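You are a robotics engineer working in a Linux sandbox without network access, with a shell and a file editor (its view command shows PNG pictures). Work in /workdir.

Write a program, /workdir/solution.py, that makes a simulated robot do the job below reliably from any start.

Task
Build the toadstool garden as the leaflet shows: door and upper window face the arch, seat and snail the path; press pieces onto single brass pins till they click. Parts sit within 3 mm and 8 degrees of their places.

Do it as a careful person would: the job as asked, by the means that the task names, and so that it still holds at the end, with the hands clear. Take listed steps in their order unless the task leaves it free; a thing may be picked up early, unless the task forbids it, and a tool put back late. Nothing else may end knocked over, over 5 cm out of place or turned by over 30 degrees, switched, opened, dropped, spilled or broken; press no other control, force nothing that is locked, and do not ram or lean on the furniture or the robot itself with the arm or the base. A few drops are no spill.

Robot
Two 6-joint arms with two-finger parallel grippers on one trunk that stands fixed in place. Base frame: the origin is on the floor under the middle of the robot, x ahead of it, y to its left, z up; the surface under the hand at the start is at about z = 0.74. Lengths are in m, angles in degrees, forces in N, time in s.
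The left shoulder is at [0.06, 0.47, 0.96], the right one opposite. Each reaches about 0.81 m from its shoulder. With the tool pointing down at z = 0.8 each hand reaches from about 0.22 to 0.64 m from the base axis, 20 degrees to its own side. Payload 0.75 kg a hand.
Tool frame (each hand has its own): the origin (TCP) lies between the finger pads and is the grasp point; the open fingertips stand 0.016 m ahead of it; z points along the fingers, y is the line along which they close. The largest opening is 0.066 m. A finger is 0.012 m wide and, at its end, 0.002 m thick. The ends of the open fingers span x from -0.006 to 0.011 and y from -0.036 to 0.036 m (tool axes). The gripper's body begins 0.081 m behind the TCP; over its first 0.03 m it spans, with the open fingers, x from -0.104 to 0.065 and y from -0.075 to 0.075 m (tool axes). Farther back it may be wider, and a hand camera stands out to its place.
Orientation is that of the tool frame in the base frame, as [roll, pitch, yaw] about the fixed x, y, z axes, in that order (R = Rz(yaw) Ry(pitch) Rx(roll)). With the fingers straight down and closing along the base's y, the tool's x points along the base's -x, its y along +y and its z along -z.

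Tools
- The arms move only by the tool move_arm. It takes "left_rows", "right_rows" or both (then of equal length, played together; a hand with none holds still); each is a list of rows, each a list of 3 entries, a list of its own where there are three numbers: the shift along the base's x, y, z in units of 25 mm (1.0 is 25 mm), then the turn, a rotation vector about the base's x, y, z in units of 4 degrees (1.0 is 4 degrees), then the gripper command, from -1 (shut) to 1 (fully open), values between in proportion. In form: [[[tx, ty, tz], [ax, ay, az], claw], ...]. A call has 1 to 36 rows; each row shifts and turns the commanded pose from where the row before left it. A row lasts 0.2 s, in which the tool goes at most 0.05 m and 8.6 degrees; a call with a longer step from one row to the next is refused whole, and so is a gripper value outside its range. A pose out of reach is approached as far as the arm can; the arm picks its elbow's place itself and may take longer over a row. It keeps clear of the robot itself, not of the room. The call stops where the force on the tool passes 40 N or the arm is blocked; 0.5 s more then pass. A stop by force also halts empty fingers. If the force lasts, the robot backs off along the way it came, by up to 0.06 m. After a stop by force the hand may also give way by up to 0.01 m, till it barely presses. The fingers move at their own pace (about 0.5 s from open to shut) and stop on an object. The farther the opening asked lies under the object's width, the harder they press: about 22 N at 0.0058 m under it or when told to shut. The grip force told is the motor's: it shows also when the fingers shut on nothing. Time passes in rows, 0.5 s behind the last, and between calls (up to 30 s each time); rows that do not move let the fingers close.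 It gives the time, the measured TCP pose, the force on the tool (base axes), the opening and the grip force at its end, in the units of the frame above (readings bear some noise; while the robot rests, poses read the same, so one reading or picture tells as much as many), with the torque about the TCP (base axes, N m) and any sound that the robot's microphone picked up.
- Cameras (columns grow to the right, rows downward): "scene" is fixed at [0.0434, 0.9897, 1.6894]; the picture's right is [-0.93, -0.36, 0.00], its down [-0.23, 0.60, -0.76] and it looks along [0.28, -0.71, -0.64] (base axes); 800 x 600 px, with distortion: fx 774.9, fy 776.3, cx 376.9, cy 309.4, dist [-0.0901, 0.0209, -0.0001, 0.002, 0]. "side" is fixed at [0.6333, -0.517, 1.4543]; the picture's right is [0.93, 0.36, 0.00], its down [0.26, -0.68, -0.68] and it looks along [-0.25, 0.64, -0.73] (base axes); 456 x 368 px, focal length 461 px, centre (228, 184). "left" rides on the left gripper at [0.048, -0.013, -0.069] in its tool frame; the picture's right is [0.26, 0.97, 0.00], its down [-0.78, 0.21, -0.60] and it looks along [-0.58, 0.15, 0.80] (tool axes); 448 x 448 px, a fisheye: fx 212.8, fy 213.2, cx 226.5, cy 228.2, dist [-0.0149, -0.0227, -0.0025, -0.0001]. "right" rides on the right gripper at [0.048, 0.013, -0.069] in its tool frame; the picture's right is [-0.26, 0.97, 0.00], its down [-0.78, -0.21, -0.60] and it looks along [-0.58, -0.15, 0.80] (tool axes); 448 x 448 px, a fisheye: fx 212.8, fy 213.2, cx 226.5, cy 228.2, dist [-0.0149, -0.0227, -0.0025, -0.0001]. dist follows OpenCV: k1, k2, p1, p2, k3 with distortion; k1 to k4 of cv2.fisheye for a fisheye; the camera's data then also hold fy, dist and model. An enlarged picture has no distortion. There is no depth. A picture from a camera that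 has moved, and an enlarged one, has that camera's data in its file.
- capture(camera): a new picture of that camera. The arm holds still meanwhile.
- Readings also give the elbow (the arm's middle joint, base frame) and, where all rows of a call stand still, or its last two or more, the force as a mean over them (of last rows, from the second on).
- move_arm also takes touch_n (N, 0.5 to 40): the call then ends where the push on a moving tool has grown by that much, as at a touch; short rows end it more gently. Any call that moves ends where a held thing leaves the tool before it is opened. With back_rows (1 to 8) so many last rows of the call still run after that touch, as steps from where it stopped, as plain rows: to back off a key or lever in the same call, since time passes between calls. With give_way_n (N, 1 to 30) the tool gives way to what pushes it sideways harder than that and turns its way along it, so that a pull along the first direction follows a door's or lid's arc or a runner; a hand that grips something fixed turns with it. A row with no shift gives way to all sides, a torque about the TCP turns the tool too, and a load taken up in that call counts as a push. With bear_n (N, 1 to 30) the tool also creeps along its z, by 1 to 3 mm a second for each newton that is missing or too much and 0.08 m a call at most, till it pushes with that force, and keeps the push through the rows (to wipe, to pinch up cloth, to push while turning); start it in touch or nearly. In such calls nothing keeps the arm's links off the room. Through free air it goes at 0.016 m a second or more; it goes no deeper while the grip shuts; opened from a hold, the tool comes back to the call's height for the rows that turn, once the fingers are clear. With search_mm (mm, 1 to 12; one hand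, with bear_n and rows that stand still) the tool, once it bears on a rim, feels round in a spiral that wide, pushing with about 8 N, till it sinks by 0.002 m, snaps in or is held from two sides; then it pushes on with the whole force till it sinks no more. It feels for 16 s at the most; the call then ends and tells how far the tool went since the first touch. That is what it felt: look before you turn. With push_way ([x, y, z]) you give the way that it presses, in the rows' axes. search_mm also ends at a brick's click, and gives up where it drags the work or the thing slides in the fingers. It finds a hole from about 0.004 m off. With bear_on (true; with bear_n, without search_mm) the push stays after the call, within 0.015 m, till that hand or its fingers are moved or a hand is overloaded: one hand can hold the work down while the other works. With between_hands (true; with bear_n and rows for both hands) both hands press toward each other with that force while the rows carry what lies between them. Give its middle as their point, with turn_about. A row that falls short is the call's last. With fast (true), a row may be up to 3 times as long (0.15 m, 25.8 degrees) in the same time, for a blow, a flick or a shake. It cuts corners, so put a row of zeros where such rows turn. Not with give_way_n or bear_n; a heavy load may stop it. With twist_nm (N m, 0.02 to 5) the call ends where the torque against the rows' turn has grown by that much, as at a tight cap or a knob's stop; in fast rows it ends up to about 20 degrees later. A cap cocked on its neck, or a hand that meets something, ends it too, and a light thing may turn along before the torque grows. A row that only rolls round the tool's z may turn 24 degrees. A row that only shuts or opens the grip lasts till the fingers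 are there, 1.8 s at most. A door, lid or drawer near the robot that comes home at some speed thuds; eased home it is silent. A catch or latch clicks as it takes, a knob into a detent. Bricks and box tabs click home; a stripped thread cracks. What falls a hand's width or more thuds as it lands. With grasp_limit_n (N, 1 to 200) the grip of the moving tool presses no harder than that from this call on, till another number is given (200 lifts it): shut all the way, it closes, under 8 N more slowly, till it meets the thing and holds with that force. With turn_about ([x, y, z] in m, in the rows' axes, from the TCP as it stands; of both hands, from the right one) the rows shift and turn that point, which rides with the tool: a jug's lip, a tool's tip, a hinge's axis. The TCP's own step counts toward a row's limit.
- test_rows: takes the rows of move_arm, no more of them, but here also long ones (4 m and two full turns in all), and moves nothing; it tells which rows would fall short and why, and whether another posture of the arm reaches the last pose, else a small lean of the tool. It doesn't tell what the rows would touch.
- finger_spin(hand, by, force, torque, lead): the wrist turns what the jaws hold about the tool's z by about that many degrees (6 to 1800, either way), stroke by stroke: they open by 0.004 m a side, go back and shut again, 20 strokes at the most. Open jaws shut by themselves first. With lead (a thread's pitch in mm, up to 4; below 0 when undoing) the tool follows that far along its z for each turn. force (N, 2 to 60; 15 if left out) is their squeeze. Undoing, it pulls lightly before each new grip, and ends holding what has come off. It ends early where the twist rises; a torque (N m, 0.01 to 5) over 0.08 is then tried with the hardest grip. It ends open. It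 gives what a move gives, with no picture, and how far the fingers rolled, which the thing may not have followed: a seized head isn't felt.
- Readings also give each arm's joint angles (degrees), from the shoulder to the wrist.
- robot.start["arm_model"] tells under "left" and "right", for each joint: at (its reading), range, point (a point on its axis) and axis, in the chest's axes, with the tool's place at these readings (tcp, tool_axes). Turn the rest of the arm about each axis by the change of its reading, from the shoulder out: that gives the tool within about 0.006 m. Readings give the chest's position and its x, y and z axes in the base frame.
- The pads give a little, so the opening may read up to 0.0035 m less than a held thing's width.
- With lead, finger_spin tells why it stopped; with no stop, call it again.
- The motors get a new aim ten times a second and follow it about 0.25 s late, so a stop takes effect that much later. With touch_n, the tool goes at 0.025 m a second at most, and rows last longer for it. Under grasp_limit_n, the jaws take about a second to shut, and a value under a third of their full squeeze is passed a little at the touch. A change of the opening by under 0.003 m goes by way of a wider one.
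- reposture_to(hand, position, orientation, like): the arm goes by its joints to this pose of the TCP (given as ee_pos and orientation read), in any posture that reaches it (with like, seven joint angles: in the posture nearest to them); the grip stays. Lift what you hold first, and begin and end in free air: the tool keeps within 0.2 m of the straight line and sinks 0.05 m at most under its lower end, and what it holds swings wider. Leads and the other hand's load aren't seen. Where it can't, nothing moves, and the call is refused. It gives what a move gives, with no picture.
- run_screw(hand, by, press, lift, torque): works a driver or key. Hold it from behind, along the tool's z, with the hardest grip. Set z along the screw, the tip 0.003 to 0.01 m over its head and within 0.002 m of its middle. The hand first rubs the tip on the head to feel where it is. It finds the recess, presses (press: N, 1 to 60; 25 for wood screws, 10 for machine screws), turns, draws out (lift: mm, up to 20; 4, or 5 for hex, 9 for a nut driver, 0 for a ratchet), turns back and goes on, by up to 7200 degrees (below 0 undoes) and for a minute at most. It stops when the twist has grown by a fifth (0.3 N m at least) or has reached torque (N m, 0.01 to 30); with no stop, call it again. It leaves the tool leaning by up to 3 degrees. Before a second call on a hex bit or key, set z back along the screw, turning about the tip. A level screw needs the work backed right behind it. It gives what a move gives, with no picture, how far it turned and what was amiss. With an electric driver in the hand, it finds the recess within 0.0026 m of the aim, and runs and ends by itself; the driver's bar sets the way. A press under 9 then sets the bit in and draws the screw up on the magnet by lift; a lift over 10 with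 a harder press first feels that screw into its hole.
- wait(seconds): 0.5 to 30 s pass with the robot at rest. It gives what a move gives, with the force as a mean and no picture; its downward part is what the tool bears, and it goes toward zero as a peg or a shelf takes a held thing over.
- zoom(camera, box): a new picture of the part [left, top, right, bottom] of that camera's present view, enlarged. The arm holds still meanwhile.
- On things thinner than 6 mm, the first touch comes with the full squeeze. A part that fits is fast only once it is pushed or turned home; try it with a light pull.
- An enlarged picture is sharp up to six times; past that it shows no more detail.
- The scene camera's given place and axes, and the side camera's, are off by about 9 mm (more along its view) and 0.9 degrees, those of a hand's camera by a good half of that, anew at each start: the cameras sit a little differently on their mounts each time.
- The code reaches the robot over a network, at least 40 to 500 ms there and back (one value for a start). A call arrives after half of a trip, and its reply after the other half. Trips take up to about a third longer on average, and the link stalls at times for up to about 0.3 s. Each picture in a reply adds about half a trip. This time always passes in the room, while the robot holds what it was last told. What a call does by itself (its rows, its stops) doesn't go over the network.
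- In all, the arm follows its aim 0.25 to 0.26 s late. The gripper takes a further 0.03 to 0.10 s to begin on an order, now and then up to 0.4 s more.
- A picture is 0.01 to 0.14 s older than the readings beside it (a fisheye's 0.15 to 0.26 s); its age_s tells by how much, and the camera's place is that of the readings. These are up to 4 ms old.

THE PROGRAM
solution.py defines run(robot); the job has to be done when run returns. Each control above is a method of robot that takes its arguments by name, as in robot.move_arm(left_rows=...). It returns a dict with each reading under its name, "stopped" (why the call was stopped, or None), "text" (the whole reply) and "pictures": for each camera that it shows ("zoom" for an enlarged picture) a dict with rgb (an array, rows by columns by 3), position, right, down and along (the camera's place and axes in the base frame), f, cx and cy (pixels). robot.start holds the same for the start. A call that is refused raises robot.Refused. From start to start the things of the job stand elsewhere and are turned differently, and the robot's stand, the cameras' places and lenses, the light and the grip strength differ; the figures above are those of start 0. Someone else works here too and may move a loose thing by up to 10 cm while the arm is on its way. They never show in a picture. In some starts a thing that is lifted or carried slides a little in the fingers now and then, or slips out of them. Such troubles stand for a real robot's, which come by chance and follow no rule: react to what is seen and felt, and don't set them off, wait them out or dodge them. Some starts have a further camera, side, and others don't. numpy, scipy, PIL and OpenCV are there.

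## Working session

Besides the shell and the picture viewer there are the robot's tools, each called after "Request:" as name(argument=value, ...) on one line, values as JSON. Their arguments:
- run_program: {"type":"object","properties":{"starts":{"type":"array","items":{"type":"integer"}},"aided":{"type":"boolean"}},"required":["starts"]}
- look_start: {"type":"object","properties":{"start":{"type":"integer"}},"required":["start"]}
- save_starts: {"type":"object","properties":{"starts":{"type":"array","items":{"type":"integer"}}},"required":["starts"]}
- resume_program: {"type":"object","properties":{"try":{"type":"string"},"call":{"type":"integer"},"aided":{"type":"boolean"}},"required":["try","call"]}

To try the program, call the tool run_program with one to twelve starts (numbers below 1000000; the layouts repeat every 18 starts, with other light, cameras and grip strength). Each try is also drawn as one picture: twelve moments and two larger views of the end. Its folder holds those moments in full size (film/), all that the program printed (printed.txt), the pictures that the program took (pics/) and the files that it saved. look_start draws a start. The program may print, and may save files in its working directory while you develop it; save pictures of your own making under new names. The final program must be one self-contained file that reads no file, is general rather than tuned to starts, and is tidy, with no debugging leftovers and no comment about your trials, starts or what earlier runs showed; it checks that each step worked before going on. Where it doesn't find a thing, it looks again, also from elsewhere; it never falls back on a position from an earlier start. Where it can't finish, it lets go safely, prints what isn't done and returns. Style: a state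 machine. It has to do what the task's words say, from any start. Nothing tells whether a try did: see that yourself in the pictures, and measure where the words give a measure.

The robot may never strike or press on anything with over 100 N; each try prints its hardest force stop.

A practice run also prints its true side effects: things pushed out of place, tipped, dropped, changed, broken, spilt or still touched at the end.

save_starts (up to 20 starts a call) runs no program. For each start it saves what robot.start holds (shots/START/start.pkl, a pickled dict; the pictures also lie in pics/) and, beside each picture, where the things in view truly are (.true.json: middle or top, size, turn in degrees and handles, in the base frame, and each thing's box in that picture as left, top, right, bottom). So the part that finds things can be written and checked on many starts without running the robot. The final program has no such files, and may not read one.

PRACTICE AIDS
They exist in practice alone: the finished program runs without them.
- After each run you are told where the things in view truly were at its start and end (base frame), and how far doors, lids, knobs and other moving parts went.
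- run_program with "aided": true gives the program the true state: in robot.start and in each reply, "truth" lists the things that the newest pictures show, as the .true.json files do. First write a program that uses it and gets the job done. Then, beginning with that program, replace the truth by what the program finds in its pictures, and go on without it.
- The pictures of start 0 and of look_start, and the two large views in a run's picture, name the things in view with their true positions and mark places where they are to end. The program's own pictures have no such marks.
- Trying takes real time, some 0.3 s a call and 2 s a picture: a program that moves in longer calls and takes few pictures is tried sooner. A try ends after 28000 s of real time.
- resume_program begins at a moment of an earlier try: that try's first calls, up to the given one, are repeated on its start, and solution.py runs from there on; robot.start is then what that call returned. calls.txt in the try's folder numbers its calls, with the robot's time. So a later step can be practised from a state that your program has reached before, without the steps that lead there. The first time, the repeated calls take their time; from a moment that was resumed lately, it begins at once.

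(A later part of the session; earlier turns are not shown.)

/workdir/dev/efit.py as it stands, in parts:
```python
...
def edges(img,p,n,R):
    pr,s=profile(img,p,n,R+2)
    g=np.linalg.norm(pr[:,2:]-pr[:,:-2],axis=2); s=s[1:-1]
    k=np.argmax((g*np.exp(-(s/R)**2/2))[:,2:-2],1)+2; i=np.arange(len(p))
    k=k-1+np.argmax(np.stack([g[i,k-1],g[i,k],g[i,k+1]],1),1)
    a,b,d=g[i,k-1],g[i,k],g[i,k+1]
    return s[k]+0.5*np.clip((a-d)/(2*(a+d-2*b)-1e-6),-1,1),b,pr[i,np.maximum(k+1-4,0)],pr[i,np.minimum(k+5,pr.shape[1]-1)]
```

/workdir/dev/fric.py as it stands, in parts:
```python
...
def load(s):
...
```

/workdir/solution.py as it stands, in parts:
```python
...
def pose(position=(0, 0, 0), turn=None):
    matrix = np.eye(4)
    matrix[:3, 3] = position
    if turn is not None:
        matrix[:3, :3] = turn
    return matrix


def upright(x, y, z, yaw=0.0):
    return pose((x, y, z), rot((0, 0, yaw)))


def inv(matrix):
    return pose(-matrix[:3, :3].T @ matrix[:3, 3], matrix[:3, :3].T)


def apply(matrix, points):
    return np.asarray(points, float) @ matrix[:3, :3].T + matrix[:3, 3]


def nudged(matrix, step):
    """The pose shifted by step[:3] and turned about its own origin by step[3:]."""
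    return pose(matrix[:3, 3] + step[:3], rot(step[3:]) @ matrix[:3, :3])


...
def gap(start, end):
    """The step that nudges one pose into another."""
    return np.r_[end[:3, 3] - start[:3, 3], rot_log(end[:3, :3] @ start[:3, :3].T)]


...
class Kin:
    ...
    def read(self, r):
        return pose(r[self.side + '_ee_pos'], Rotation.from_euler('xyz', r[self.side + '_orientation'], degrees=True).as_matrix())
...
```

```bash
cd /workdir && ls shots/0 shots/0/* | head -30; python -c "
import json,glob
f=glob.glob('shots/0/**/*scene*.true.json',recursive=True)[0]
d=json.load(open(f))
print(type(d)); print(json.dumps(d)[:2500])
"; cat runs/007_start18/calls.txt | head; nproc; free -g
```

```text
shots/0/start.pkl

shots/0:
pics
start.pkl

shots/0/pics:
000_left.json
000_left.png
000_left.true.json
000_right.json
000_right.png
000_right.true.json
000_scene.json
000_scene.png
000_scene.true.json
000_side.json
000_side.png
000_side.true.json
<class 'dict'>
{"time_s": 0.0, "things": [{"name": "garden base", "centre": [0.483, 0.11, 0.753], "size": [0.24, 0.17, 0.027], "yaw": -89.0, "tilt": 0, "foot_top_z": [0.74, 0.767], "box": [254, 311, 392, 427]}, {"name": "picket fence", "centre": [0.615, 0.215, 0.755], "size": [0.048, 0.012, 0.03], "yaw": -56.0, "tilt": 0, "foot_top_z": [0.74, 0.77], "box": [225, 369, 235, 399]}, {"name": "picket fence", "centre": [0.584, -0.132, 0.755], "size": [0.048, 0.012, 0.03], "yaw": 158.0, "tilt": 0, "foot_top_z": [0.74, 0.77], "box": [319, 261, 338, 283]}, {"name": "picket fence", "centre": [0.453, -0.077, 0.755], "size": [0.048, 0.012, 0.03], "yaw": 178.0, "tilt": 0, "foot_top_z": [0.74, 0.77], "box": [369, 293, 393, 313]}, {"name": "picket fence", "centre": [0.448, -0.121, 0.755], "size": [0.048, 0.012, 0.03], "yaw": -8.0, "tilt": 0, "foot_top_z":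 [0.74, 0.77], "box": [380, 280, 403, 301]}, {"name": "rose arch", "centre": [0.514, -0.063, 0.768], "size": [0.04, 0.012, 0.056], "yaw": -60.0, "tilt": 0, "foot_top_z": [0.74, 0.796], "box": [343, 281, 352, 312]}, {"name": "blue garden seat", "centre": [0.572, -0.052, 0.755], "size": [0.036, 0.016, 0.03], "yaw": 84.0, "tilt": 0, "foot_top_z": [0.74, 0.77], "box": [310, 286, 326, 307]}, {"name": "orange snail", "centre": [0.338, 0.153, 0.756], "size": [0.034, 0.012, 0.032], "yaw": 91.0, "tilt": 0, "foot_top_z": [0.74, 0.772], "box": [389, 388, 401, 414]}, {"name": "battery tea light", "centre": [0.309, 0.095, 0.757], "size": [0.037, 0.037, 0.034], "yaw": -41.0, "tilt": 0, "foot_top_z": [0.74, 0.774], "box": [412, 373, 434, 395]}, {"name": "lower cottage storey", "centre": [0.397, 0.291, 0.763], "size": [0.058, 0.057, 0.046], "yaw": 96.0, "tilt": 0, "foot_top_z": [0.74, 0.786], "box": [309, 425, 348, 473]}, {"name": "upper cottage storey", "centre": [0.486, 0.342, 0.767], "size": [0.057, 0.057, 0.054], "yaw": -116.0, "tilt": 0, "foot_top_z": [0.74, 0.794], "box": [245, 435, 282, 479]}, {"name": "red cottage roof", "centre": [0.608, 0.333, 0.771], "size": [0.094, 0.094, 0.062], "yaw": 93.0, "tilt": 0, "foot_top_z": [0.74, 0.802], "box": [169, 412, 229, 462]}, {"name": "stone well", "centre": [0.646, -0.138, 0.75], "size": [0.029, 0.029, 0.02], "yaw": -21.0, "tilt": 0, "foot_top_z": [0.74, 0.76], "box": [295, 257, 311, 273]}, {"name": "tiny yellow toadstool", "centre": [0.359, 0.001, 0.758], "size": [0.028, 0.028, 0.036], "yaw": -83.0, "tilt": 0, "foot_top_z": [0.74, 0.776], "box": [406, 329, 422, 349]}, {"name": "tiny purple toadstool", 
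1 1.7 s reposture_to
2 3.3 s reposture_to
3 4.3 s move_arm
4 5.3 s move_arm
5 6.2 s move_arm
6 7.3 s move_arm
7 8.3 s move_arm
8 9.3 s move_arm
9 10.6 s wait
10 11.8 s wait
2
               total        used        free      shared  buff/cache   available
Mem:               3           0           3           0           0           3
Swap:              0           0           0
```

```bash
cd /workdir && python -c "
import pickle,cv2,numpy as np
st,log=pickle.load(open('runs/004_start0/log.pkl','rb'))
print([(i,l[0],l[1]) for i,l in enumerate(log) if l[0] not in('pose','fine')])
ims=[st['pictures']['left']['rgb'],st['pictures']['right']['rgb'],log[7][5]['rgb']]+[l[5]['rgb'] for l in log[-3:]]
print([i.shape for i in ims])
cv2.imwrite('dev/v.png',np.vstack([np.hstack(ims[:3]),np.hstack(ims[3:])])[...,::-1])
print(st['arm_model']['left'])
print({k:v for k,v in st['pictures']['left'].items() if k!='rgb'})
print({k:v for k,v in log[7][5].items() if k!='rgb'})
"; sed -n 60,140p solution.py
```

```text
[(0, 'base', 'scene'), (1, 'leaf', 'scene'), (2, 'base', 'side'), (3, 'leaf', 'side'), (49, 'claw', 'left'), (50, 'clawz', 'left'), (51, 'clawf', 'left'), (52, 'claw', 'left'), (53, 'clawz', 'left'), (54, 'clawf', 'left'), (55, 'claw', 'left'), (56, 'clawz', 'left'), (57, 'clawf', 'left'), (58, 'claw', 'left'), (59, 'clawz', 'left'), (60, 'clawf', 'left')]
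[(448, 448, 3), (448, 448, 3), (448, 448, 3), (448, 448, 3), (448, 448, 3), (448, 448, 3)]
{'at': [50.99, 12.32, 0.0, 84.98, 0.06, 83.92, 50.74], 'range': [[-175.0, 175.0], [-104.0, 70.0], [0.0, 0.0], [2.0, 178.0], [-175.0, 175.0], [-105.0, 126.0], [-175.0, 175.0]], 'point': [[0.06, 0.47, -0.048], [0.06, 0.47, 0.0], [0.06, 0.47, 0.0], [0.1369, 0.3751, 0.2804], [0.2618, 0.2209, 0.255], [0.3242, 0.1439, 0.2423], [0.3228, 0.1455, 0.1376]], 'axis': [[0.0, 0.0, -1.0], [0.777, 0.6295, 0.0], [0.0, 0.0, 0.0], [0.777, 0.6295, 0.0], [-0.6244, 0.7707, 0.127], [0.7769, 0.6296, -0.001], [0.014, -0.0158, 0.9998]], 'slides': [False, False, False, False, False, False, False], 'tcp': [0.3215, 0.147, 0.0426], 'tool_axes': [[-0.9999, 0.0033, 0.0133], [0.0035, 0.9999, 0.0158], [-0.0133, 0.0158, -0.9998]]}
{'position': array([0.2755, 0.1335, 1.0715]), 'right': array([-0.2521,  0.9675,  0.0192]), 'down': array([0.7844, 0.1927, 0.5896]), 'along': array([ 0.5668,  0.1636, -0.8075]), 'f': 212.8, 'cx': 226.5, 'cy': 228.2, 'fy': 213.2, 'dist': array([-0.0149, -0.0227, -0.0025, -0.0001]), 'model': 'fisheye', 'age_s': 0.226}
{'position': array([0.4608, 0.2453, 0.9381]), 'right': array([ 0.9929, -0.1085,  0.0491]), 'down': array([-0.1129, -0.7285,  0.6757]), 'along': array([-0.0376, -0.6764, -0.7355]), 'f': 415.8, 'cx': 225.2, 'cy': 259.8, 'age_s': 0.233}
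    return (angle + period / 2) % period - period / 2


def hand_axes(heading, tilt):
    """Tool axes with the fingers leaning towards the heading and the camera trailing."""
    return rot((0, 0, heading)) @ rot((0, math.pi - tilt, 0))


class Kin:
    def __init__(self, robot, side):
        self.robot, self.side = robot, side
        model = robot.start["arm_model"][side]
        points = np.array(model["point"])
        self.shoulder = points[1] + (0, 0, round(robot.start["chest position"][2], 3))
        self.upper, self.fore = norm(points[3] - points[1]), norm(points[5] - points[3])
        self.hand = norm(model["tcp"] - points[5])
        s = 1 if side == "right" else -1
        self.signs = np.array([s, 1, 1, s, 1, s])
        self.crook = math.atan2(norm((points[3] - points[1])[:2]), (points[3] - points[1])[2]) - model["at"][1] * DEG
    def frames(self, q):
        waist = rot((0, 0, q[0]))
        elbow = self.shoulder + waist @ (math.sin(q[1] + self.crook), 0, math.cos(q[1] + self.crook)) * self.upper
        fore = waist @ rot((0, q[1] + q[2] - math.pi / 2, 0)) @ rot((q[3], 0, 0))
        wrist = elbow + fore[:, 0] * self.fore
        hand = fore @ rot((0, q[4], 0)) @ rot((q[5], 0, 0)) @ rot((0, math.pi / 2, 0))
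        axes = np.array([(0, 0, 1), waist[:, 1], waist[:, 1], fore[:, 0], fore[:, 1], hand[:, 2]])
        return pose(wrist + hand[:, 2] * self.hand, hand), axes, np.array([self.shoulder, self.shoulder, elbow, wrist, wrist, wrist])
    def forward(self, q): return self.frames(q)[0]
    def jacobian(self, q):
        tool, axes, points = self.frames(q)
        return np.c_[np.cross(axes, tool[:3, 3] - points), axes].T
    def inverse(self, tool):
        x, y, z = tool[:3, 3] - tool[:3, 2] * self.hand - self.shoulder
        out = math.hypot(x, y)
        cosine = (out * out + z * z - self.upper ** 2 - self.fore ** 2) / (2 * self.upper * self.fore)
        if cosine > 1: return None
        bend = math.acos(cosine)
        q0 = math.atan2(y, x)
        q1 = math.atan2(out, z) - math.atan2(self.fore * math.sin(bend), self.upper + self.fore * cosine) - self.crook
        q2 = bend + self.crook
        m = (rot((0, 0, q0)) @ rot((0, q1 + q2 - math.pi / 2, 0))).T @ tool[:3, :3] @ rot((0, -math.pi / 2, 0))
        return np.array([q0, q1, q2, math.atan2(m[1, 0], -m[2, 0]), math.acos(np.clip(m[0, 0], -1, 1)), math.atan2(m[0, 1], m[0, 2])])
    def read(self, r):
        return pose(r[self.side + '_ee_pos'], Rotation.from_euler('xyz', r[self.side + '_orientation'], degrees=True).as_matrix())
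    def angles(self, r): return np.delete(r[self.side + '_joint angles'], 2) * DEG * self.signs
def run(robot):
    t0=time.time(); rng=np.random.default_rng(1)
    K={s:Kin(robot,s) for s in ('left','right')}; aim={}; log=[]
    def rep(s,T):
        r=robot.reposture_to(hand=s,position=list(map(float,T[:3,3])),orientation=list(map(float,Rotation.from_matrix(T[:3,:3]).as_euler('xyz',degrees=True)))); aim[s]=T
        log.append(('rep',dict(aim),r,0)); return r
    def play(paths,tag,info=0):
        rows={}
        for s,path in paths.items():
            rows[s+'_rows']=[]
            for q in path:
                T=K[s].forward(q); g=gap(aim[s],T); aim[s]=T
                rows[s+'_rows'].append([list(map(float,g[:3]/0.025)),list(map(float,g[3:]/4/DEG)),1])
        r=robot.move_arm(**rows); log.append((tag,dict(aim),r,info)); return r
    def P(s,reach,az,tilt,roll,z):
        g=1 if s=='right' else -1
        R=hand_axes(g*az*DEG,tilt*DEG)@rot((0,0,g*roll*DEG)); w=K[s].shoulder+[reach*math.cos(az*DEG),g*reach*math.sin(az*DEG),z]
        return pose(w+R[:,2]*0.2,R)
    for s in K: rep(s,P(s,0.55,22,20,0,0.08))
    q0={s:K[s].inverse(aim[s]) for s in K}
    s='left'; q=q0[s].copy()
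    def show(tag,r):
        e=(K[s].inverse(K[s].read(r))-q)/DEG
        out.append(f"{tag} {np.round((K[s].angles(r)-q0[s])/DEG,1)} {np.round(e,2)} F {r['left_ft_force']} {r['left_ft_torque']}")
    out=[]
    for i in range(6): show('zero',play({s:[q]},'z'))
    for i in range(3): show('wait',robot.wait(seconds=0.5))
    for i in range(8): q=q+[0.1*DEG,0,0,0,0,0]; show('waist',play({s:[q]},'z'))
    for i in range(10): q=q+[0,0,0,0,0.1*DEG,0]; show('wrist',play({s:[q]},'z'))
    for i in range(3): show('wait',robot.wait(seconds=0.5))
    for i in range(10): q=q+[0,0,0,0,0.1*DEG,0]; show('wrist3',play({s:[q]*4},'z'))
    for i in range(10): q=q+[0,0.15*DEG,0,0,0,0]; show('shoul',play({s:[q]},'z'))
    open('out.txt','w').write('\n'.join(out))
```

View /workdir/dev/v.png

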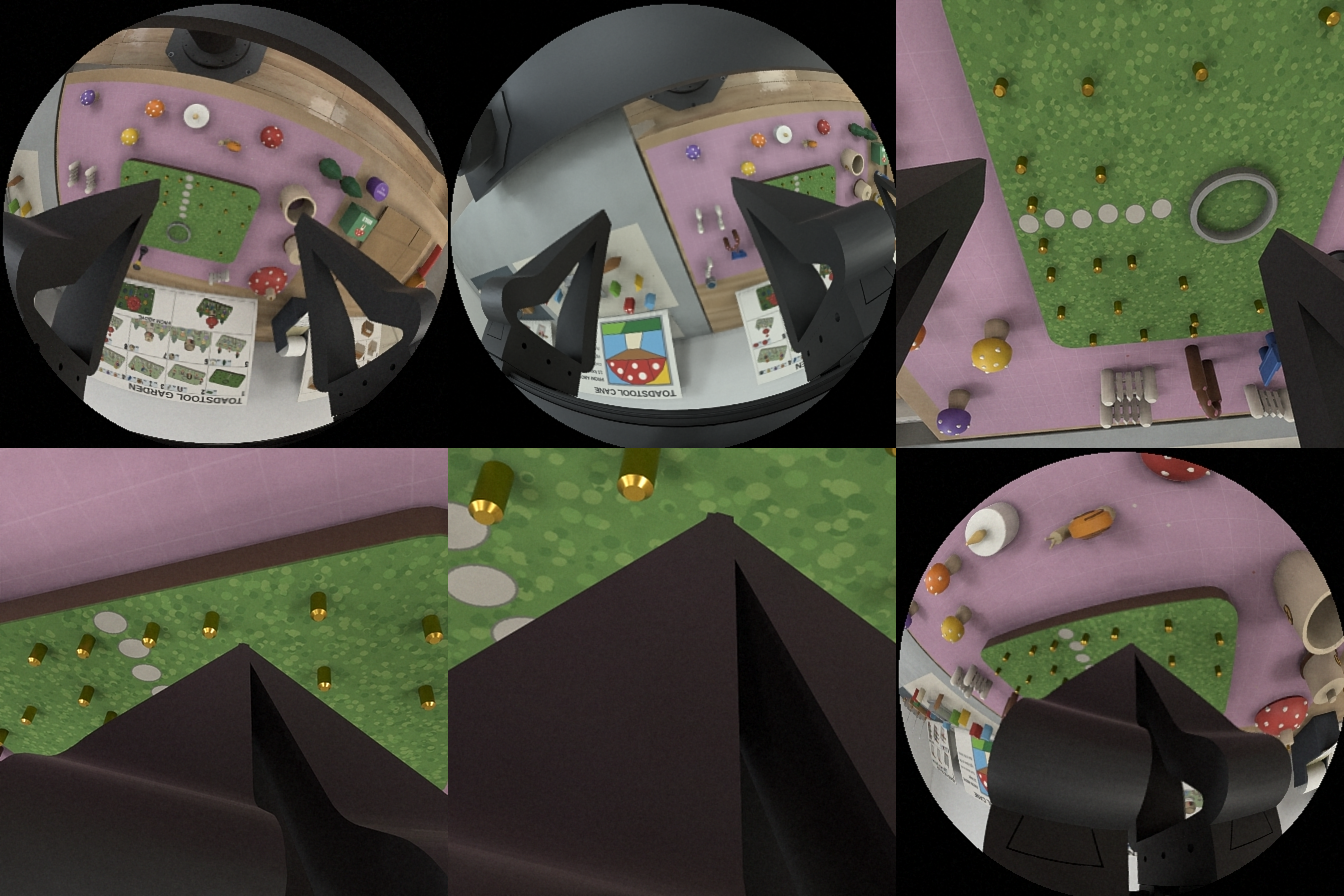

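```bash
cd /workdir && rm -f dev/m?.png dev/tops.png dev/leaf_a.png dev/leaf_b.png && python - <<'E'
import pickle,numpy as np,cv2,glob,json
np.set_printoptions(precision=2,suppress=True,linewidth=160)
# colour of lawn / mat in each start's hand pictures
for s in range(18):
    st=pickle.load(open(f'shots/{s}/start.pkl','rb'))
    out=[]
    for c in ('left','right','scene'):
        im=st['pictures'][c]['rgb'].astype(float)+2
        u=np.log(im[...,0]/im[...,1]); v=np.log(im[...,2]/im[...,1]); l=im.mean(2)
        g=(u<-0.2)&(v<-0.4)&(l>30); m=(u>0.12)&(v>0.05)&(l>60)
        out+= [np.median(im[g],0).round() if g.sum()>50 else None, np.median(im[m],0).round() if m.sum()>50 else None]
    print(s,*out, np.round(st['chest position'],3))
E
```

```text
0 [ 87. 114.  63.] [151. 120. 135.] [ 91. 124.  70.] [161. 133. 149.] [ 74. 100.  55.] [128. 103. 116.] [-0.    0.    0.96]
1 [110. 137.  72.] [189. 143. 153.] [ 88. 117.  64.] [147. 119. 132.] [74. 96. 50.] [130.  99. 108.] [0.   0.   0.96]
2 [ 94. 126.  70.] [167. 136. 153.] [ 78. 101.  56.] [141. 111. 123.] [ 80. 105.  57.] [141. 112. 124.] [0.   0.   0.96]
3 [ 85. 118.  65.] [143. 120. 135.] [69. 94. 52.] [119.  98. 111.] [74. 99. 56.] [133. 106. 120.] [-0.    0.    0.96]
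4 [101. 135.  74.] [171. 140. 154.] [ 92. 123.  68.] [160. 129. 144.] [ 83. 117.  67.] [149. 126. 147.] [0.   0.   0.96]
5 [ 75. 103.  59.] [130. 108. 125.] [ 83. 111.  61.] [137. 111. 125.] [ 76. 102.  57.] [131. 106. 122.] [0.   0.   0.96]
6 [ 95. 126.  68.] [164. 132. 145.] [ 79. 105.  58.] [137. 111. 123.] [ 83. 110.  60.] [147. 118. 131.] [-0.    0.    0.96]
7 [ 83. 114.  66.] [144. 120. 140.] [ 81. 107.  60.] [137. 110. 125.] [ 75. 103.  58.] [131. 108. 125.] [0.   0.   0.96]
8 [ 78. 103.  55.] [132. 105. 116.] [ 81. 109.  60.] [132. 108. 120.] [ 78. 107.  61.] [130. 108. 121.] [ 0.   -0.    0.96]
9 [ 88. 119.  64.] [151. 122. 135.] [ 80. 105.  55.] [138. 109. 118.] [ 78. 101.  51.] [135. 104. 111.] [-0.   -0.    0.96]
10 [ 93. 122.  67.] [158. 127. 141.] [ 91. 127.  72.] [151. 127. 144.] [ 77. 107.  58.] [131. 109. 122.] [-0.    0.    0.96]
11 [101. 133.  78.] [170. 137. 160.] [ 95. 130.  78.] [163. 136. 163.] [ 77. 103.  59.] [134. 107. 125.] [0.   0.   0.96]
12 [100. 141.  83.] [174. 148. 173.] [ 92. 127.  74.] [158. 132. 152.] [ 89. 120.  67.] [154. 126. 142.] [-0.   -0.    0.96]
13 [113. 154.  88.] [189. 157. 178.] [ 93. 127.  74.] [150. 124. 144.] [100. 139.  80.] [164. 137. 159.] [ 0.   -0.    0.96]
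14 [ 78. 102.  56.] [136. 107. 121.] [100. 130.  72.] [168. 132. 148.] [ 99. 128.  68.] [169. 131. 142.] [-0.    0.    0.96]
15 [ 91. 120.  68.] [155. 124. 141.] [70. 94. 52.] [122.  98. 111.] [ 78. 101.  58.] [135. 104. 118.] [-0.   -0.    0.96]
16 [ 85. 112.  64.] [148. 118. 137.] [ 82. 112.  67.] [140. 115. 138.] [ 75. 104.  60.] [131. 108. 127.] [-0.   -0.    0.96]
17 [ 88. 113.  60.] [153. 119. 129.] [ 94. 124.  67.] [168. 135. 149.] [ 84. 110.  59.] [146. 115. 126.] [-0.    0.    0.96]
```

```bash
cd /workdir && cat > src/a_head.py <<'E'
"""Builds the toadstool garden of the leaflet with two soft arms and their hand cameras.

The grass on the base serves as a ruler: it calibrates the arms and tells where a
camera is while a piece goes onto its pins. Pieces are found by fitting their
shapes to the pictures. Lengths are in metres and angles in radians, but the
shapes of the kit are given in millimetres.
"""
import itertools
import math
from dataclasses import dataclass, field

import cv2
import numpy as np
from numpy.linalg import norm
from scipy.optimize import least_squares
from scipy.spatial import ConvexHull
from scipy.spatial.transform import Rotation

MM = 0.001
DEG = math.pi / 180
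cv2.setNumThreads(1)


class Trouble(Exception):
    """A step did not work out."""


E
cat > src/c_shapes.py <<'E'


# ---------------------------------------------------------------- shapes

class Solid:
    """A convex body of one colour; a shape is a list of these."""

    def __init__(self, colour, millimetres):
        points = np.asarray(millimetres, float) * MM
        hull = ConvexHull(points)
        self.colour = colour
        self.points = points[hull.vertices]
        self.planes = np.unique(hull.equations.round(6), axis=0).astype(np.float32)

    def entry(self, origin, rays):
        """How far along each ray the solid begins; infinite for a miss."""
        slope = rays.astype(np.float32) @ self.planes[:, :3].T
        room = -(self.planes @ np.append(origin, 1).astype(np.float32))
        reach = room / np.where(slope == 0, 1e-12, slope)
        enter = np.where(slope < 0, reach, -np.inf).max(1)
        leave = np.where(slope >= 0, reach, np.inf).min(1)
        return np.where(enter < leave, enter, np.inf)


def lathe(profile, x=0.0, y=0.0, sides=24):
    """Points of a body turned about the vertical through (x, y), from (radius, height) pairs."""
    angles = np.arange(sides) * 2 * math.pi / sides
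    swell = 2 / (1 + math.cos(math.pi / sides))
    return np.array([(x + r * swell * math.cos(a), y + r * swell * math.sin(a), z)
                     for r, z in profile for a in angles])


def box(xs, ys, zs):
    return np.array(list(itertools.product(xs, ys, zs)), float)


def slab(length, width, corner, low, high):
    return np.vstack([lathe([(corner, low), (corner, high)], x, y, 40)
                      for x in (corner - length / 2, length / 2 - corner)
                      for y in (corner - width / 2, width / 2 - corner)])


def brass_pin(x, y, z=0.0):
    return Solid("brass", lathe([(2.5, z), (2.5, z + 7.8), (1.3, z + 9)], x, y, 12))


E
cat > src/d_kit.py <<'E'
# ---------------------------------------------------------------- the kit

# The base's frame lies in the middle of the lawn, with y from the arch to the ring.
LAWN_SIZE = np.array([240, 170]) * MM
LAWN_HEIGHT = 18 * MM
RING = (0, 32)
PINS = [(-88, 58), (85, 60), (-72, 10), (-70, -36), (55, 8), (73, -34), (-28, -35),
        (33, -23), (33, -43), (93.5, 17), (106.5, 17)]
PINS += [(side * x, y) for side in (-1, 1)
         for x, y in ((106, -18), (106, -54), (37, -71), (73, -71), (14, -71))]
LAWN = [Solid("grass", slab(240, 170, 18, -0.8, 0))]
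BASE = LAWN + [brass_pin(x, y) for x, y in PINS]
BASE += [Solid("stone", lathe([(1, 0), (1, 0.05)]) * (6.24, 5.16, 1) + (k % 2 * 2 - 1, -5.1 - 14.28 * k, 0))
         for k in range(6)]

# Each colour in shade and in full light, as seen by a camera that shows the grass as GRASS.
GRASS = np.array([90.0, 120.0, 66.0])
COLOURS = {
    "grass": [(40, 58, 30), (110, 145, 80)],
    "brass": [(60, 55, 10), (150, 115, 35)],
    "stone": [(110, 105, 100), (190, 185, 175)],
    "mat": [(70, 50, 60), (175, 140, 158)],
    "wood": [(80, 62, 42), (170, 140, 105)],
    "black": [(10, 10, 10), (60, 60, 60)],
}


E
cat > src/e_vision.py <<'E'
# ---------------------------------------------------------------- pictures

def colour_space(rgb):
    red, green, blue = np.moveaxis(np.log(np.asarray(rgb, np.float32) + 12), -1, 0)
    return np.stack([(red - green) / 0.06, (blue - green) / 0.07, (red + green + blue) / 0.5], -1)


def likeness_tables():
    """For each colour, how much every RGB value looks like it, from 0 to 1."""
    levels = np.arange(64) * 4 + 2
    values = colour_space(np.stack(np.meshgrid(levels, levels, levels, indexing="ij"), -1).reshape(-1, 3))
    tables = {}
    for name, shades in COLOURS.items():
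        shades = colour_space(shades)
        nearest = np.inf
        for dark, light in zip(shades, shades[1:]):
            span = light - dark
            along = np.clip((values - dark) @ span / (span @ span), 0, 1)
            nearest = np.minimum(nearest, ((values - dark - along[:, None] * span) ** 2).sum(1))
        tables[name] = (1 / (1 + (nearest / 5) ** 2)).astype(np.float32)
    return tables


LIKENESS = likeness_tables()


def colour_index(rgb):
    level = np.clip(rgb, 0, 255).astype(np.int32) // 4
    return level[..., 0] * 4096 + level[..., 1] * 64 + level[..., 2]


def greenish(rgb):
    return (rgb[..., 1] > 1.14 * rgb[..., 0] + 2) & (rgb[..., 1] > 1.4 * rgb[..., 2] + 2)


class Picture:
    """A picture without distortion, its camera's pose and what stands in the way."""

    def __init__(self, data, place, gain=1.0, hand=()):
        self.rgb = cv2.GaussianBlur((data["rgb"] * gain).astype(np.float32), (0, 0), 0.6)
        self.size = np.array(self.rgb.shape[1::-1])
        self.focal, self.centre = data["f"], np.array([data["cx"], data["cy"]])
        self.place = place
        self.hand = list(hand)

    def project(self, points):
        seen = apply(inv(self.place), points)
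        return seen[..., :2] / np.maximum(seen[..., 2:], MM) * self.focal + self.centre

    def rays(self, pixels):
        flat = (np.asarray(pixels, float) - self.centre) / self.focal
        return np.concatenate([flat, np.ones_like(flat[..., :1])], -1) @ self.place[:3, :3].T

    def onto_level(self, pixels, height):
        rays, eye = self.rays(pixels), self.place[:3, 3]
        return eye + rays * (height - eye[2]) / np.minimum(rays[..., 2:], -0.05)

    def holds(self, pixels, margin=3):
        return ((pixels > margin) & (pixels < self.size - 1 - margin)).all(-1)

    def colours_at(self, pixels):
        pixels = pixels.astype(np.float32)
        return cv2.remap(self.rgb, pixels[..., 0], pixels[..., 1], cv2.INTER_LINEAR,
                         borderMode=cv2.BORDER_REPLICATE)

    def likeness(self, colour):
        return LIKENESS[colour][colour_index(self.rgb)]

    def cover(self, solids, place, margin):
        """Mask of the pixels that the solids cover."""
        mask = np.zeros(self.size[::-1], np.uint8)
        for solid in solids:
            pixels = np.clip(self.project(apply(place, solid.points)), -9999, 9999)
            cv2.fillConvexPoly(mask, cv2.convexHull(pixels.round().astype(np.int32)), 1)
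        return cv2.dilate(mask, np.ones((2 * margin + 1,) * 2)) > 0

    def slopes(self, points, pivot):
        """Change of the points' pixels with a shift and a turn about the pivot."""
        axes = self.place[:3, :3]
        seen = (points - self.place[:3, 3]) @ axes
        shift = (axes.T[:2] - seen[:, :2, None] / seen[:, 2:, None] * axes[:, 2]) * self.focal / seen[:, 2:, None]
        return np.concatenate([shift, np.cross((points - pivot)[:, None], shift)], -1)


@dataclass
class Outline:
    points: np.ndarray      # in the shape's frame
    pixels: np.ndarray
    normals: np.ndarray
    colours: np.ndarray


def trace(picture, shape, place, others=(), spacing=3.0):
    """The visible borders of a shape's colours; others are (shape, place) pairs that may hide them."""
    samples, frames = [], []
    for solid in shape:
        pixels = picture.project(apply(place, solid.points))
        frames.append((solid, place, pixels, True))
        corner = cv2.convexHull(pixels.astype(np.float32), returnPoints=False).ravel()
        after = np.roll(corner, -1)
        sides = pixels[after] - pixels[corner]
        lengths = norm(sides, axis=1) + 1e-9
        ends = np.cumsum(lengths)
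        at = np.arange(0.5, ends[-1], max(spacing, ends[-1] / 400))
        k = np.searchsorted(ends, at)
        share = ((ends[k] - at) / lengths[k])[:, None]
        samples.append((solid.points[corner[k]] * share + solid.points[after[k]] * (1 - share),
                        sides[k][:, ::-1] * (1, -1) / lengths[k, None], np.full(len(k), solid.colour)))
    for solids, where in [*others, (picture.hand, picture.place)]:
        frames += [(solid, where, picture.project(apply(where, solid.points)), False) for solid in solids]
    points, normals, colours = (np.concatenate(column) for column in zip(*samples))
    world = apply(place, points)
    pixels = picture.project(world)
    depth = apply(inv(picture.place), world)[:, 2]
    keep = picture.holds(pixels) & (depth > 0.02)
    beside = pixels + 1.5 * normals
    rays = picture.rays(beside)
    for solid, where, spread, own in frames:
        near = np.flatnonzero(keep & ((beside > spread.min(0)) & (beside < spread.max(0))).all(1))
        if len(near):
            entry = solid.entry(apply(inv(where), picture.place[:3, 3]), rays[near] @ where[:3, :3])
            merged = own & (colours[near] == solid.colour) & np.isfinite(entry)
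            keep[near[merged | (entry < depth[near] - 1.2 * MM)]] = False
    return Outline(points[keep], pixels[keep], normals[keep], colours[keep])


def find_edges(picture, outline, span):
    """Offsets along the normals to the likeliest edge of the right colour, and its worth from 0 to 1."""
    steps = np.arange(-span - 2.5, span + 2.6, 0.5)
    strip = picture.colours_at(outline.pixels[:, None] + outline.normals[:, None] * steps[:, None])
    index = colour_index(strip)
    like = np.zeros(index.shape, np.float32)
    for colour in np.unique(outline.colours):
        rows = outline.colours == colour
        like[rows] = LIKENESS[colour][index[rows]]
    change = norm(strip[:, 6:-4] - strip[:, 4:-6], axis=2)
    before, after = norm(strip[:, 5:-5] - strip[:, 3:-7], axis=2), norm(strip[:, 7:-3] - strip[:, 5:-5], axis=2)
    inside, outside = np.maximum(like[:, :-10], like[:, 2:-8]), like[:, 10:]
    worth = ((change >= before) & (change >= after)) * change / (change + 6) * inside * (1 - 0.7 * outside)
    best = np.argmax(worth * np.exp(-(steps[5:-5] / span) ** 2), 1)
    pick = np.arange(len(best)), best
    bend = before[pick] + after[pick] - 2 * change[pick] - 1e-6
    return steps[5:-5][best] + 0.5 * np.clip((before[pick] - after[pick]) / (2 * bend), -1, 1), worth[pick]


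UPRIGHT = np.array([50 * MM, 50 * MM, 1.0 * MM, 0.01 * DEG, 0.01 * DEG, 60 * DEG])
FREE = np.array([50 * MM] * 3 + [30 * DEG] * 3)


@dataclass
class Fit:
    place: np.ndarray
    support: float = 0.0    # share of the outline that lies on fitting edges
    length: int = 0         # number of outline points in view
    certainty: np.ndarray = None


def fit_shape(pictures, shape, place, freedom, spans=(6, 4, 2, 2), others=(), prior=None):
    """Moves the shape till its outline lies on the pictures' edges.

    freedom holds the standard deviations about the prior pose, or a whole covariance matrix.
    """
    prior = place if prior is None else prior
    stiffness = np.linalg.inv(freedom) if freedom.ndim == 2 else np.diag(freedom ** -2.0)
    fit = Fit(place)
    for span in spans:
        found = []
        for picture in pictures:
            outline = trace(picture, shape, fit.place, others)
            if len(outline.points):
                slopes = picture.slopes(apply(fit.place, outline.points), fit.place[:3, 3])
                found.append((np.einsum("ni,nij->nj", outline.normals, slopes), *find_edges(picture, outline, span)))
        if not found:
            return Fit(fit.place)
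        slopes, offsets, worth = (np.concatenate(column) for column in zip(*found))
        step = np.zeros(6)
        for width in (span / 2, span / 3, span / 4, span / 4):
            weights = worth / (width ** 2 + (offsets - slopes @ step) ** 2) / 3
            certainty = slopes.T @ (slopes * weights[:, None])
            step = np.linalg.solve(certainty + stiffness,
                                   slopes.T @ (weights * offsets) + stiffness @ gap(fit.place, prior))
        support = np.mean((np.abs(offsets - slopes @ step) < 1.2) * np.minimum(worth / 0.25, 1))
        fit = Fit(nudged(fit.place, step), support, len(worth), certainty)
    return fit


E
cat > src/f_lawn.py <<'E'
# ---------------------------------------------------------------- the lawn as a ruler

def green_patch(picture, height):
    """Rough pose of the base from the largest green patch, or None if no patch has its size."""
    green = cv2.morphologyEx(greenish(picture.rgb).astype(np.uint8), cv2.MORPH_OPEN, np.ones((3, 3)))
    borders = cv2.findContours(green, cv2.RETR_EXTERNAL, cv2.CHAIN_APPROX_SIMPLE)[0]
    if not borders:
        return None
    flat = picture.onto_level(max(borders, key=cv2.contourArea)[:, 0], height)[:, :2]
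    middle, sides, angle = cv2.minAreaRect(flat.astype(np.float32))
    if not 0.1 < max(sides) < 0.4:
        return None
    return upright(*middle, height, (angle if sides[0] > sides[1] else angle + 90) * DEG)


class Lawn:
    """A map of the grass, made from one picture of the whole base."""

    CELL = 0.35 * MM

    def __init__(self, picture, base):
        self.texture, self.mask = self.flatten(picture, base)[:2]
        self.keypoints = self.describe(self.texture, self.mask)

    def spots(self, cells, border=0.0):
        flat = np.asarray(cells, float) * self.CELL - LAWN_SIZE / 2 - border
        return np.c_[flat, np.zeros(len(flat))]

    def flatten(self, picture, base, border=0.0):
        """The grain of the grass seen from straight above, and where there is grass."""
        size = ((LAWN_SIZE + 2 * border) / self.CELL).astype(int)
        corners = box((0, size[0]), (0, size[1]), (0,))[:, :2]
        view = inv(picture.place) @ base
        lens = np.array([[picture.focal, 0, picture.centre[0]], [0, picture.focal, picture.centre[1]], [0, 0, 1]])
        cells = np.array([[self.CELL, 0, 0], [0, self.CELL, 0], [0, 0, 1.0]])
        cells[:2, 2] = self.spots(corners, border)[0, :2]
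        warp = lens @ view[:3, [0, 1, 3]] @ cells
        flat = cv2.warpPerspective(picture.rgb, warp, tuple(size), flags=cv2.WARP_INVERSE_MAP | cv2.INTER_CUBIC)
        mask = cv2.morphologyEx(greenish(flat).astype(np.uint8), cv2.MORPH_CLOSE, np.ones((3, 3)))
        mask = cv2.erode(mask, np.ones((5, 5))).astype(np.float32)
        grain = cv2.GaussianBlur(np.log(np.maximum(flat[..., 0] + flat[..., 1], 0) + 8), (0, 0), 1.0)
        shade = cv2.GaussianBlur(grain * mask, (0, 0), 7) / (cv2.GaussianBlur(mask, (0, 0), 7) + 1e-3)
        return (grain - shade) * mask, mask, warp

    @staticmethod
    def describe(texture, mask):
        grey = np.clip(128 + 600 * texture, 0, 255).astype(np.uint8)
        keypoints, descriptors = cv2.SIFT_create(2500, contrastThreshold=0.02).detectAndCompute(grey, mask.astype(np.uint8))
        return np.float32([keypoint.pt for keypoint in keypoints]), descriptors

    def match_keypoints(self, picture, base):
        texture, mask, warp = self.flatten(picture, base, 0.06)
        cells, descriptors = self.describe(texture, mask)
        if len(cells) < 12:
            return None
        pairs = np.array([(best.queryIdx, best.trainIdx)
                          for best, second in cv2.BFMatcher().knnMatch(descriptors, self.keypoints[1], 2)
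                          if best.distance < 0.8 * second.distance])
        if len(pairs) < 12:
            return None
        here, there = cells[pairs[:, 0]], self.keypoints[0][pairs[:, 1]]
        agree = cv2.findHomography(here, there, cv2.RANSAC, 3)[1].ravel() > 0
        if agree.sum() < 12:
            return None
        return self.spots(there[agree]), cv2.perspectiveTransform(here[None, agree], warp)[0]

    def match_patches(self, picture, base, span):
        texture, mask, warp = self.flatten(picture, base)
        half, edge = 12, 12 + span
        usable = np.minimum(cv2.blur(mask, (2 * half,) * 2), cv2.blur(self.mask, (2 * half,) * 2)) > 0.9
        here, there = [], []
        for y, x in np.argwhere(usable[edge:-edge:20, edge:-edge:20]) * 20 + edge:
            scores = cv2.matchTemplate(self.texture[y - edge:y + edge + 1, x - edge:x + edge + 1],
                                       texture[y - half:y + half + 1, x - half:x + half + 1], cv2.TM_CCOEFF_NORMED)
            _, peak, _, (i, j) = cv2.minMaxLoc(scores)
            if peak > 0.6 and 0 < i < 2 * span and 0 < j < 2 * span:
                low, high = scores[[j, j - 1], [i - 1, i]], scores[[j, j + 1], [i + 1, i]]
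                here.append((x, y))
                there.append((x + i - span, y + j - span) + (low - high) / (2 * (low + high - 2 * peak) - 1e-9))
        if len(here) < 12:
            return None
        return self.spots(there), cv2.perspectiveTransform(np.float64([here]), warp)[0]

    @staticmethod
    def solve(picture, base, matches, freedom):
        """The base's pose that puts the matched spots on their pixels, and how many agree with it."""
        spots, pixels = matches
        pivot = pose(spots.mean(0))
        place = prior = base @ pivot
        for width in (30, 10, 3, 1, 0.5, 0.3, 0.3):
            world = apply(place, spots - pivot[:3, 3])
            misses = pixels - picture.project(world)
            weights = np.repeat(1 / (width ** 2 + (misses ** 2).sum(1)), 2)
            slopes = picture.slopes(world, place[:3, 3]).reshape(-1, 6)
            place = nudged(place, np.linalg.solve(slopes.T @ (slopes * weights[:, None]) + np.diag(freedom ** -2.0),
                                                  slopes.T @ (weights * misses.ravel()) + gap(place, prior) / freedom ** 2))
        return place @ inv(pivot), np.sum(norm(misses, axis=1) < 1)

    def locate(self, picture, base, freedom=FREE):
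        """Pose of the base as this picture shows it, or None."""
        for rough in (False, True):
            if rough:
                matches = self.match_keypoints(picture, base)
                if matches is None:
                    return None
                base = self.solve(picture, base, matches, FREE)[0]
            place = base
            for span in (10, 4):
                matches = self.match_patches(picture, place, span)
                if matches is None:
                    break
                place, agreeing = self.solve(picture, place, matches, freedom)
                if agreeing < max(10, 0.6 * len(matches[0])):
                    break
            else:
                return place
        return None


E
cat > dev/build.py <<'E'
import glob,sys,os
os.chdir('/workdir')
core=''.join(open(f).read() for f in sorted(glob.glob('src/*.py')))
open('dev/core.py','w').write(core)
if len(sys.argv)>1:
    extra=''.join('\n\n'+open(f).read() for f in sys.argv[1:] if f!='final')
    open('solution.py','w').write((core+extra).rstrip('\n')+'\n')
E
python dev/build.py && cat > dev/t1.py <<'E'
import sys; sys.path.insert(0,'/workdir/dev')
from core import *
import pickle,time
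np.set_printoptions(precision=2,suppress=True,linewidth=170)
def camplace(c):
    u,_,vt=np.linalg.svd(np.array([c['right'],c['down'],c['along']]).T); return pose(c['position'],u@vt)
def draw(pic,shape,place,others=(),scale=2,img=None,col=(0,255,255)):
    im=cv2.resize(np.clip(pic.rgb*1.25,0,255).astype(np.uint8),None,fx=scale,fy=scale,interpolation=cv2.INTER_CUBIC) if img is None else img
    o=trace(pic,shape,place,others,spacing=2)
    for p in ((o.pixels+0.5)*scale-0.5).round().astype(int): im[p[1],p[0]]=col
    return im
def show(ims,cols=3,name='v'):
    h=max(i.shape[0] for i in ims); w=max(i.shape[1] for i in ims)
    ims=[np.pad(i,((0,h-i.shape[0]),(0,w-i.shape[1]),(0,0))) for i in ims]
    ims+= [0*ims[0]]*(-len(ims)%cols)
    cv2.imwrite(f'/workdir/dev/{name}.png',np.vstack([np.hstack(ims[i:i+cols]) for i in range(0,len(ims),cols)])[...,::-1])
if __name__=='__main__':
    st,log=pickle.load(open('runs/004_start0/log.pkl','rb'))
    c=log[0][5]; p=Picture(c,camplace(c)); g=GRASS/np.median(p.rgb[greenish(p.rgb)],0); p=Picture(c,camplace(c),g)
    b=green_patch(p,0.758); t=time.time()
    f=fit_shape([p],LAWN,b,FREE,(24,12,6,3)); print(f.support)
    fs=[fit_shape([p],BASE,f.place@upright(0,0,0,a),FREE,(4,3,2,2)) for a in (0,math.pi)]; print([x.support for x in fs],time.time()-t)
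    f=max(fs,key=lambda x:x.support)
    L=Lawn(p,f.place); ims=[draw(p,BASE,f.place,scale=1)]
    for l in log[4:30:3]:
        c=l[5]; p=Picture(c,camplace(c),GRASS/(87,114,63)); t=time.time()
        b=L.locate(p,f.place); t1=time.time(); b2=L.locate(p,b); t2=time.time()
        ff=fit_shape([p],BASE,b,FREE,(2,2)); print(round(t1-t,2),round(t2-t1,2),gap(b,b2)/([MM]*3+[DEG]*3),gap(b,ff.place)/([MM]*3+[DEG]*3),round(ff.support,2))
    ims.append(draw(p,BASE,b)); show(ims,2)
E
python dev/t1.py
```

```text
1.0
[np.float32(0.4065282), np.float32(0.79540896)] 0.10143780708312988
1.24 0.26 [ 0.  0.  0. -0.  0. -0.] [-0.32 -0.01  0.45  0.15  0.08  0.09] 0.79
1.06 0.28 [ 0. -0. -0. -0. -0.  0.] [-0.03  0.4   0.28 -0.05  0.03 -0.01] 0.73
0.99 0.2 [-0. -0.  0. -0.  0. -0.] [ 0.08  0.05 -0.1  -0.03  0.01 -0.01] 0.67
0.88 0.19 [ 0. -0. -0. -0. -0. -0.] [-0.12  0.3   0.24 -0.02  0.1   0.02] 0.63
1.08 0.28 [ 0. -0. -0. -0. -0. -0.] [-0.19  0.24  0.29  0.02  0.08  0.05] 0.71
1.17 0.33 [ 0. -0.  0. -0. -0.  0.] [-0.09  0.34  0.16 -0.03  0.06 -0.02] 0.73
1.14 0.28 [-0. -0.  0. -0. -0. -0.] [-0.13  0.21  0.12 -0.06  0.08  0.  ] 0.71
1.17 0.34 [ 0. -0.  0. -0. -0. -0.] [-0.13  0.46  0.41 -0.03  0.16  0.02] 0.76
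1.11 0.3 [-0. -0.  0. -0.  0. -0.] [-0.14  0.25  0.27  0.01  0.1   0.04] 0.73
```

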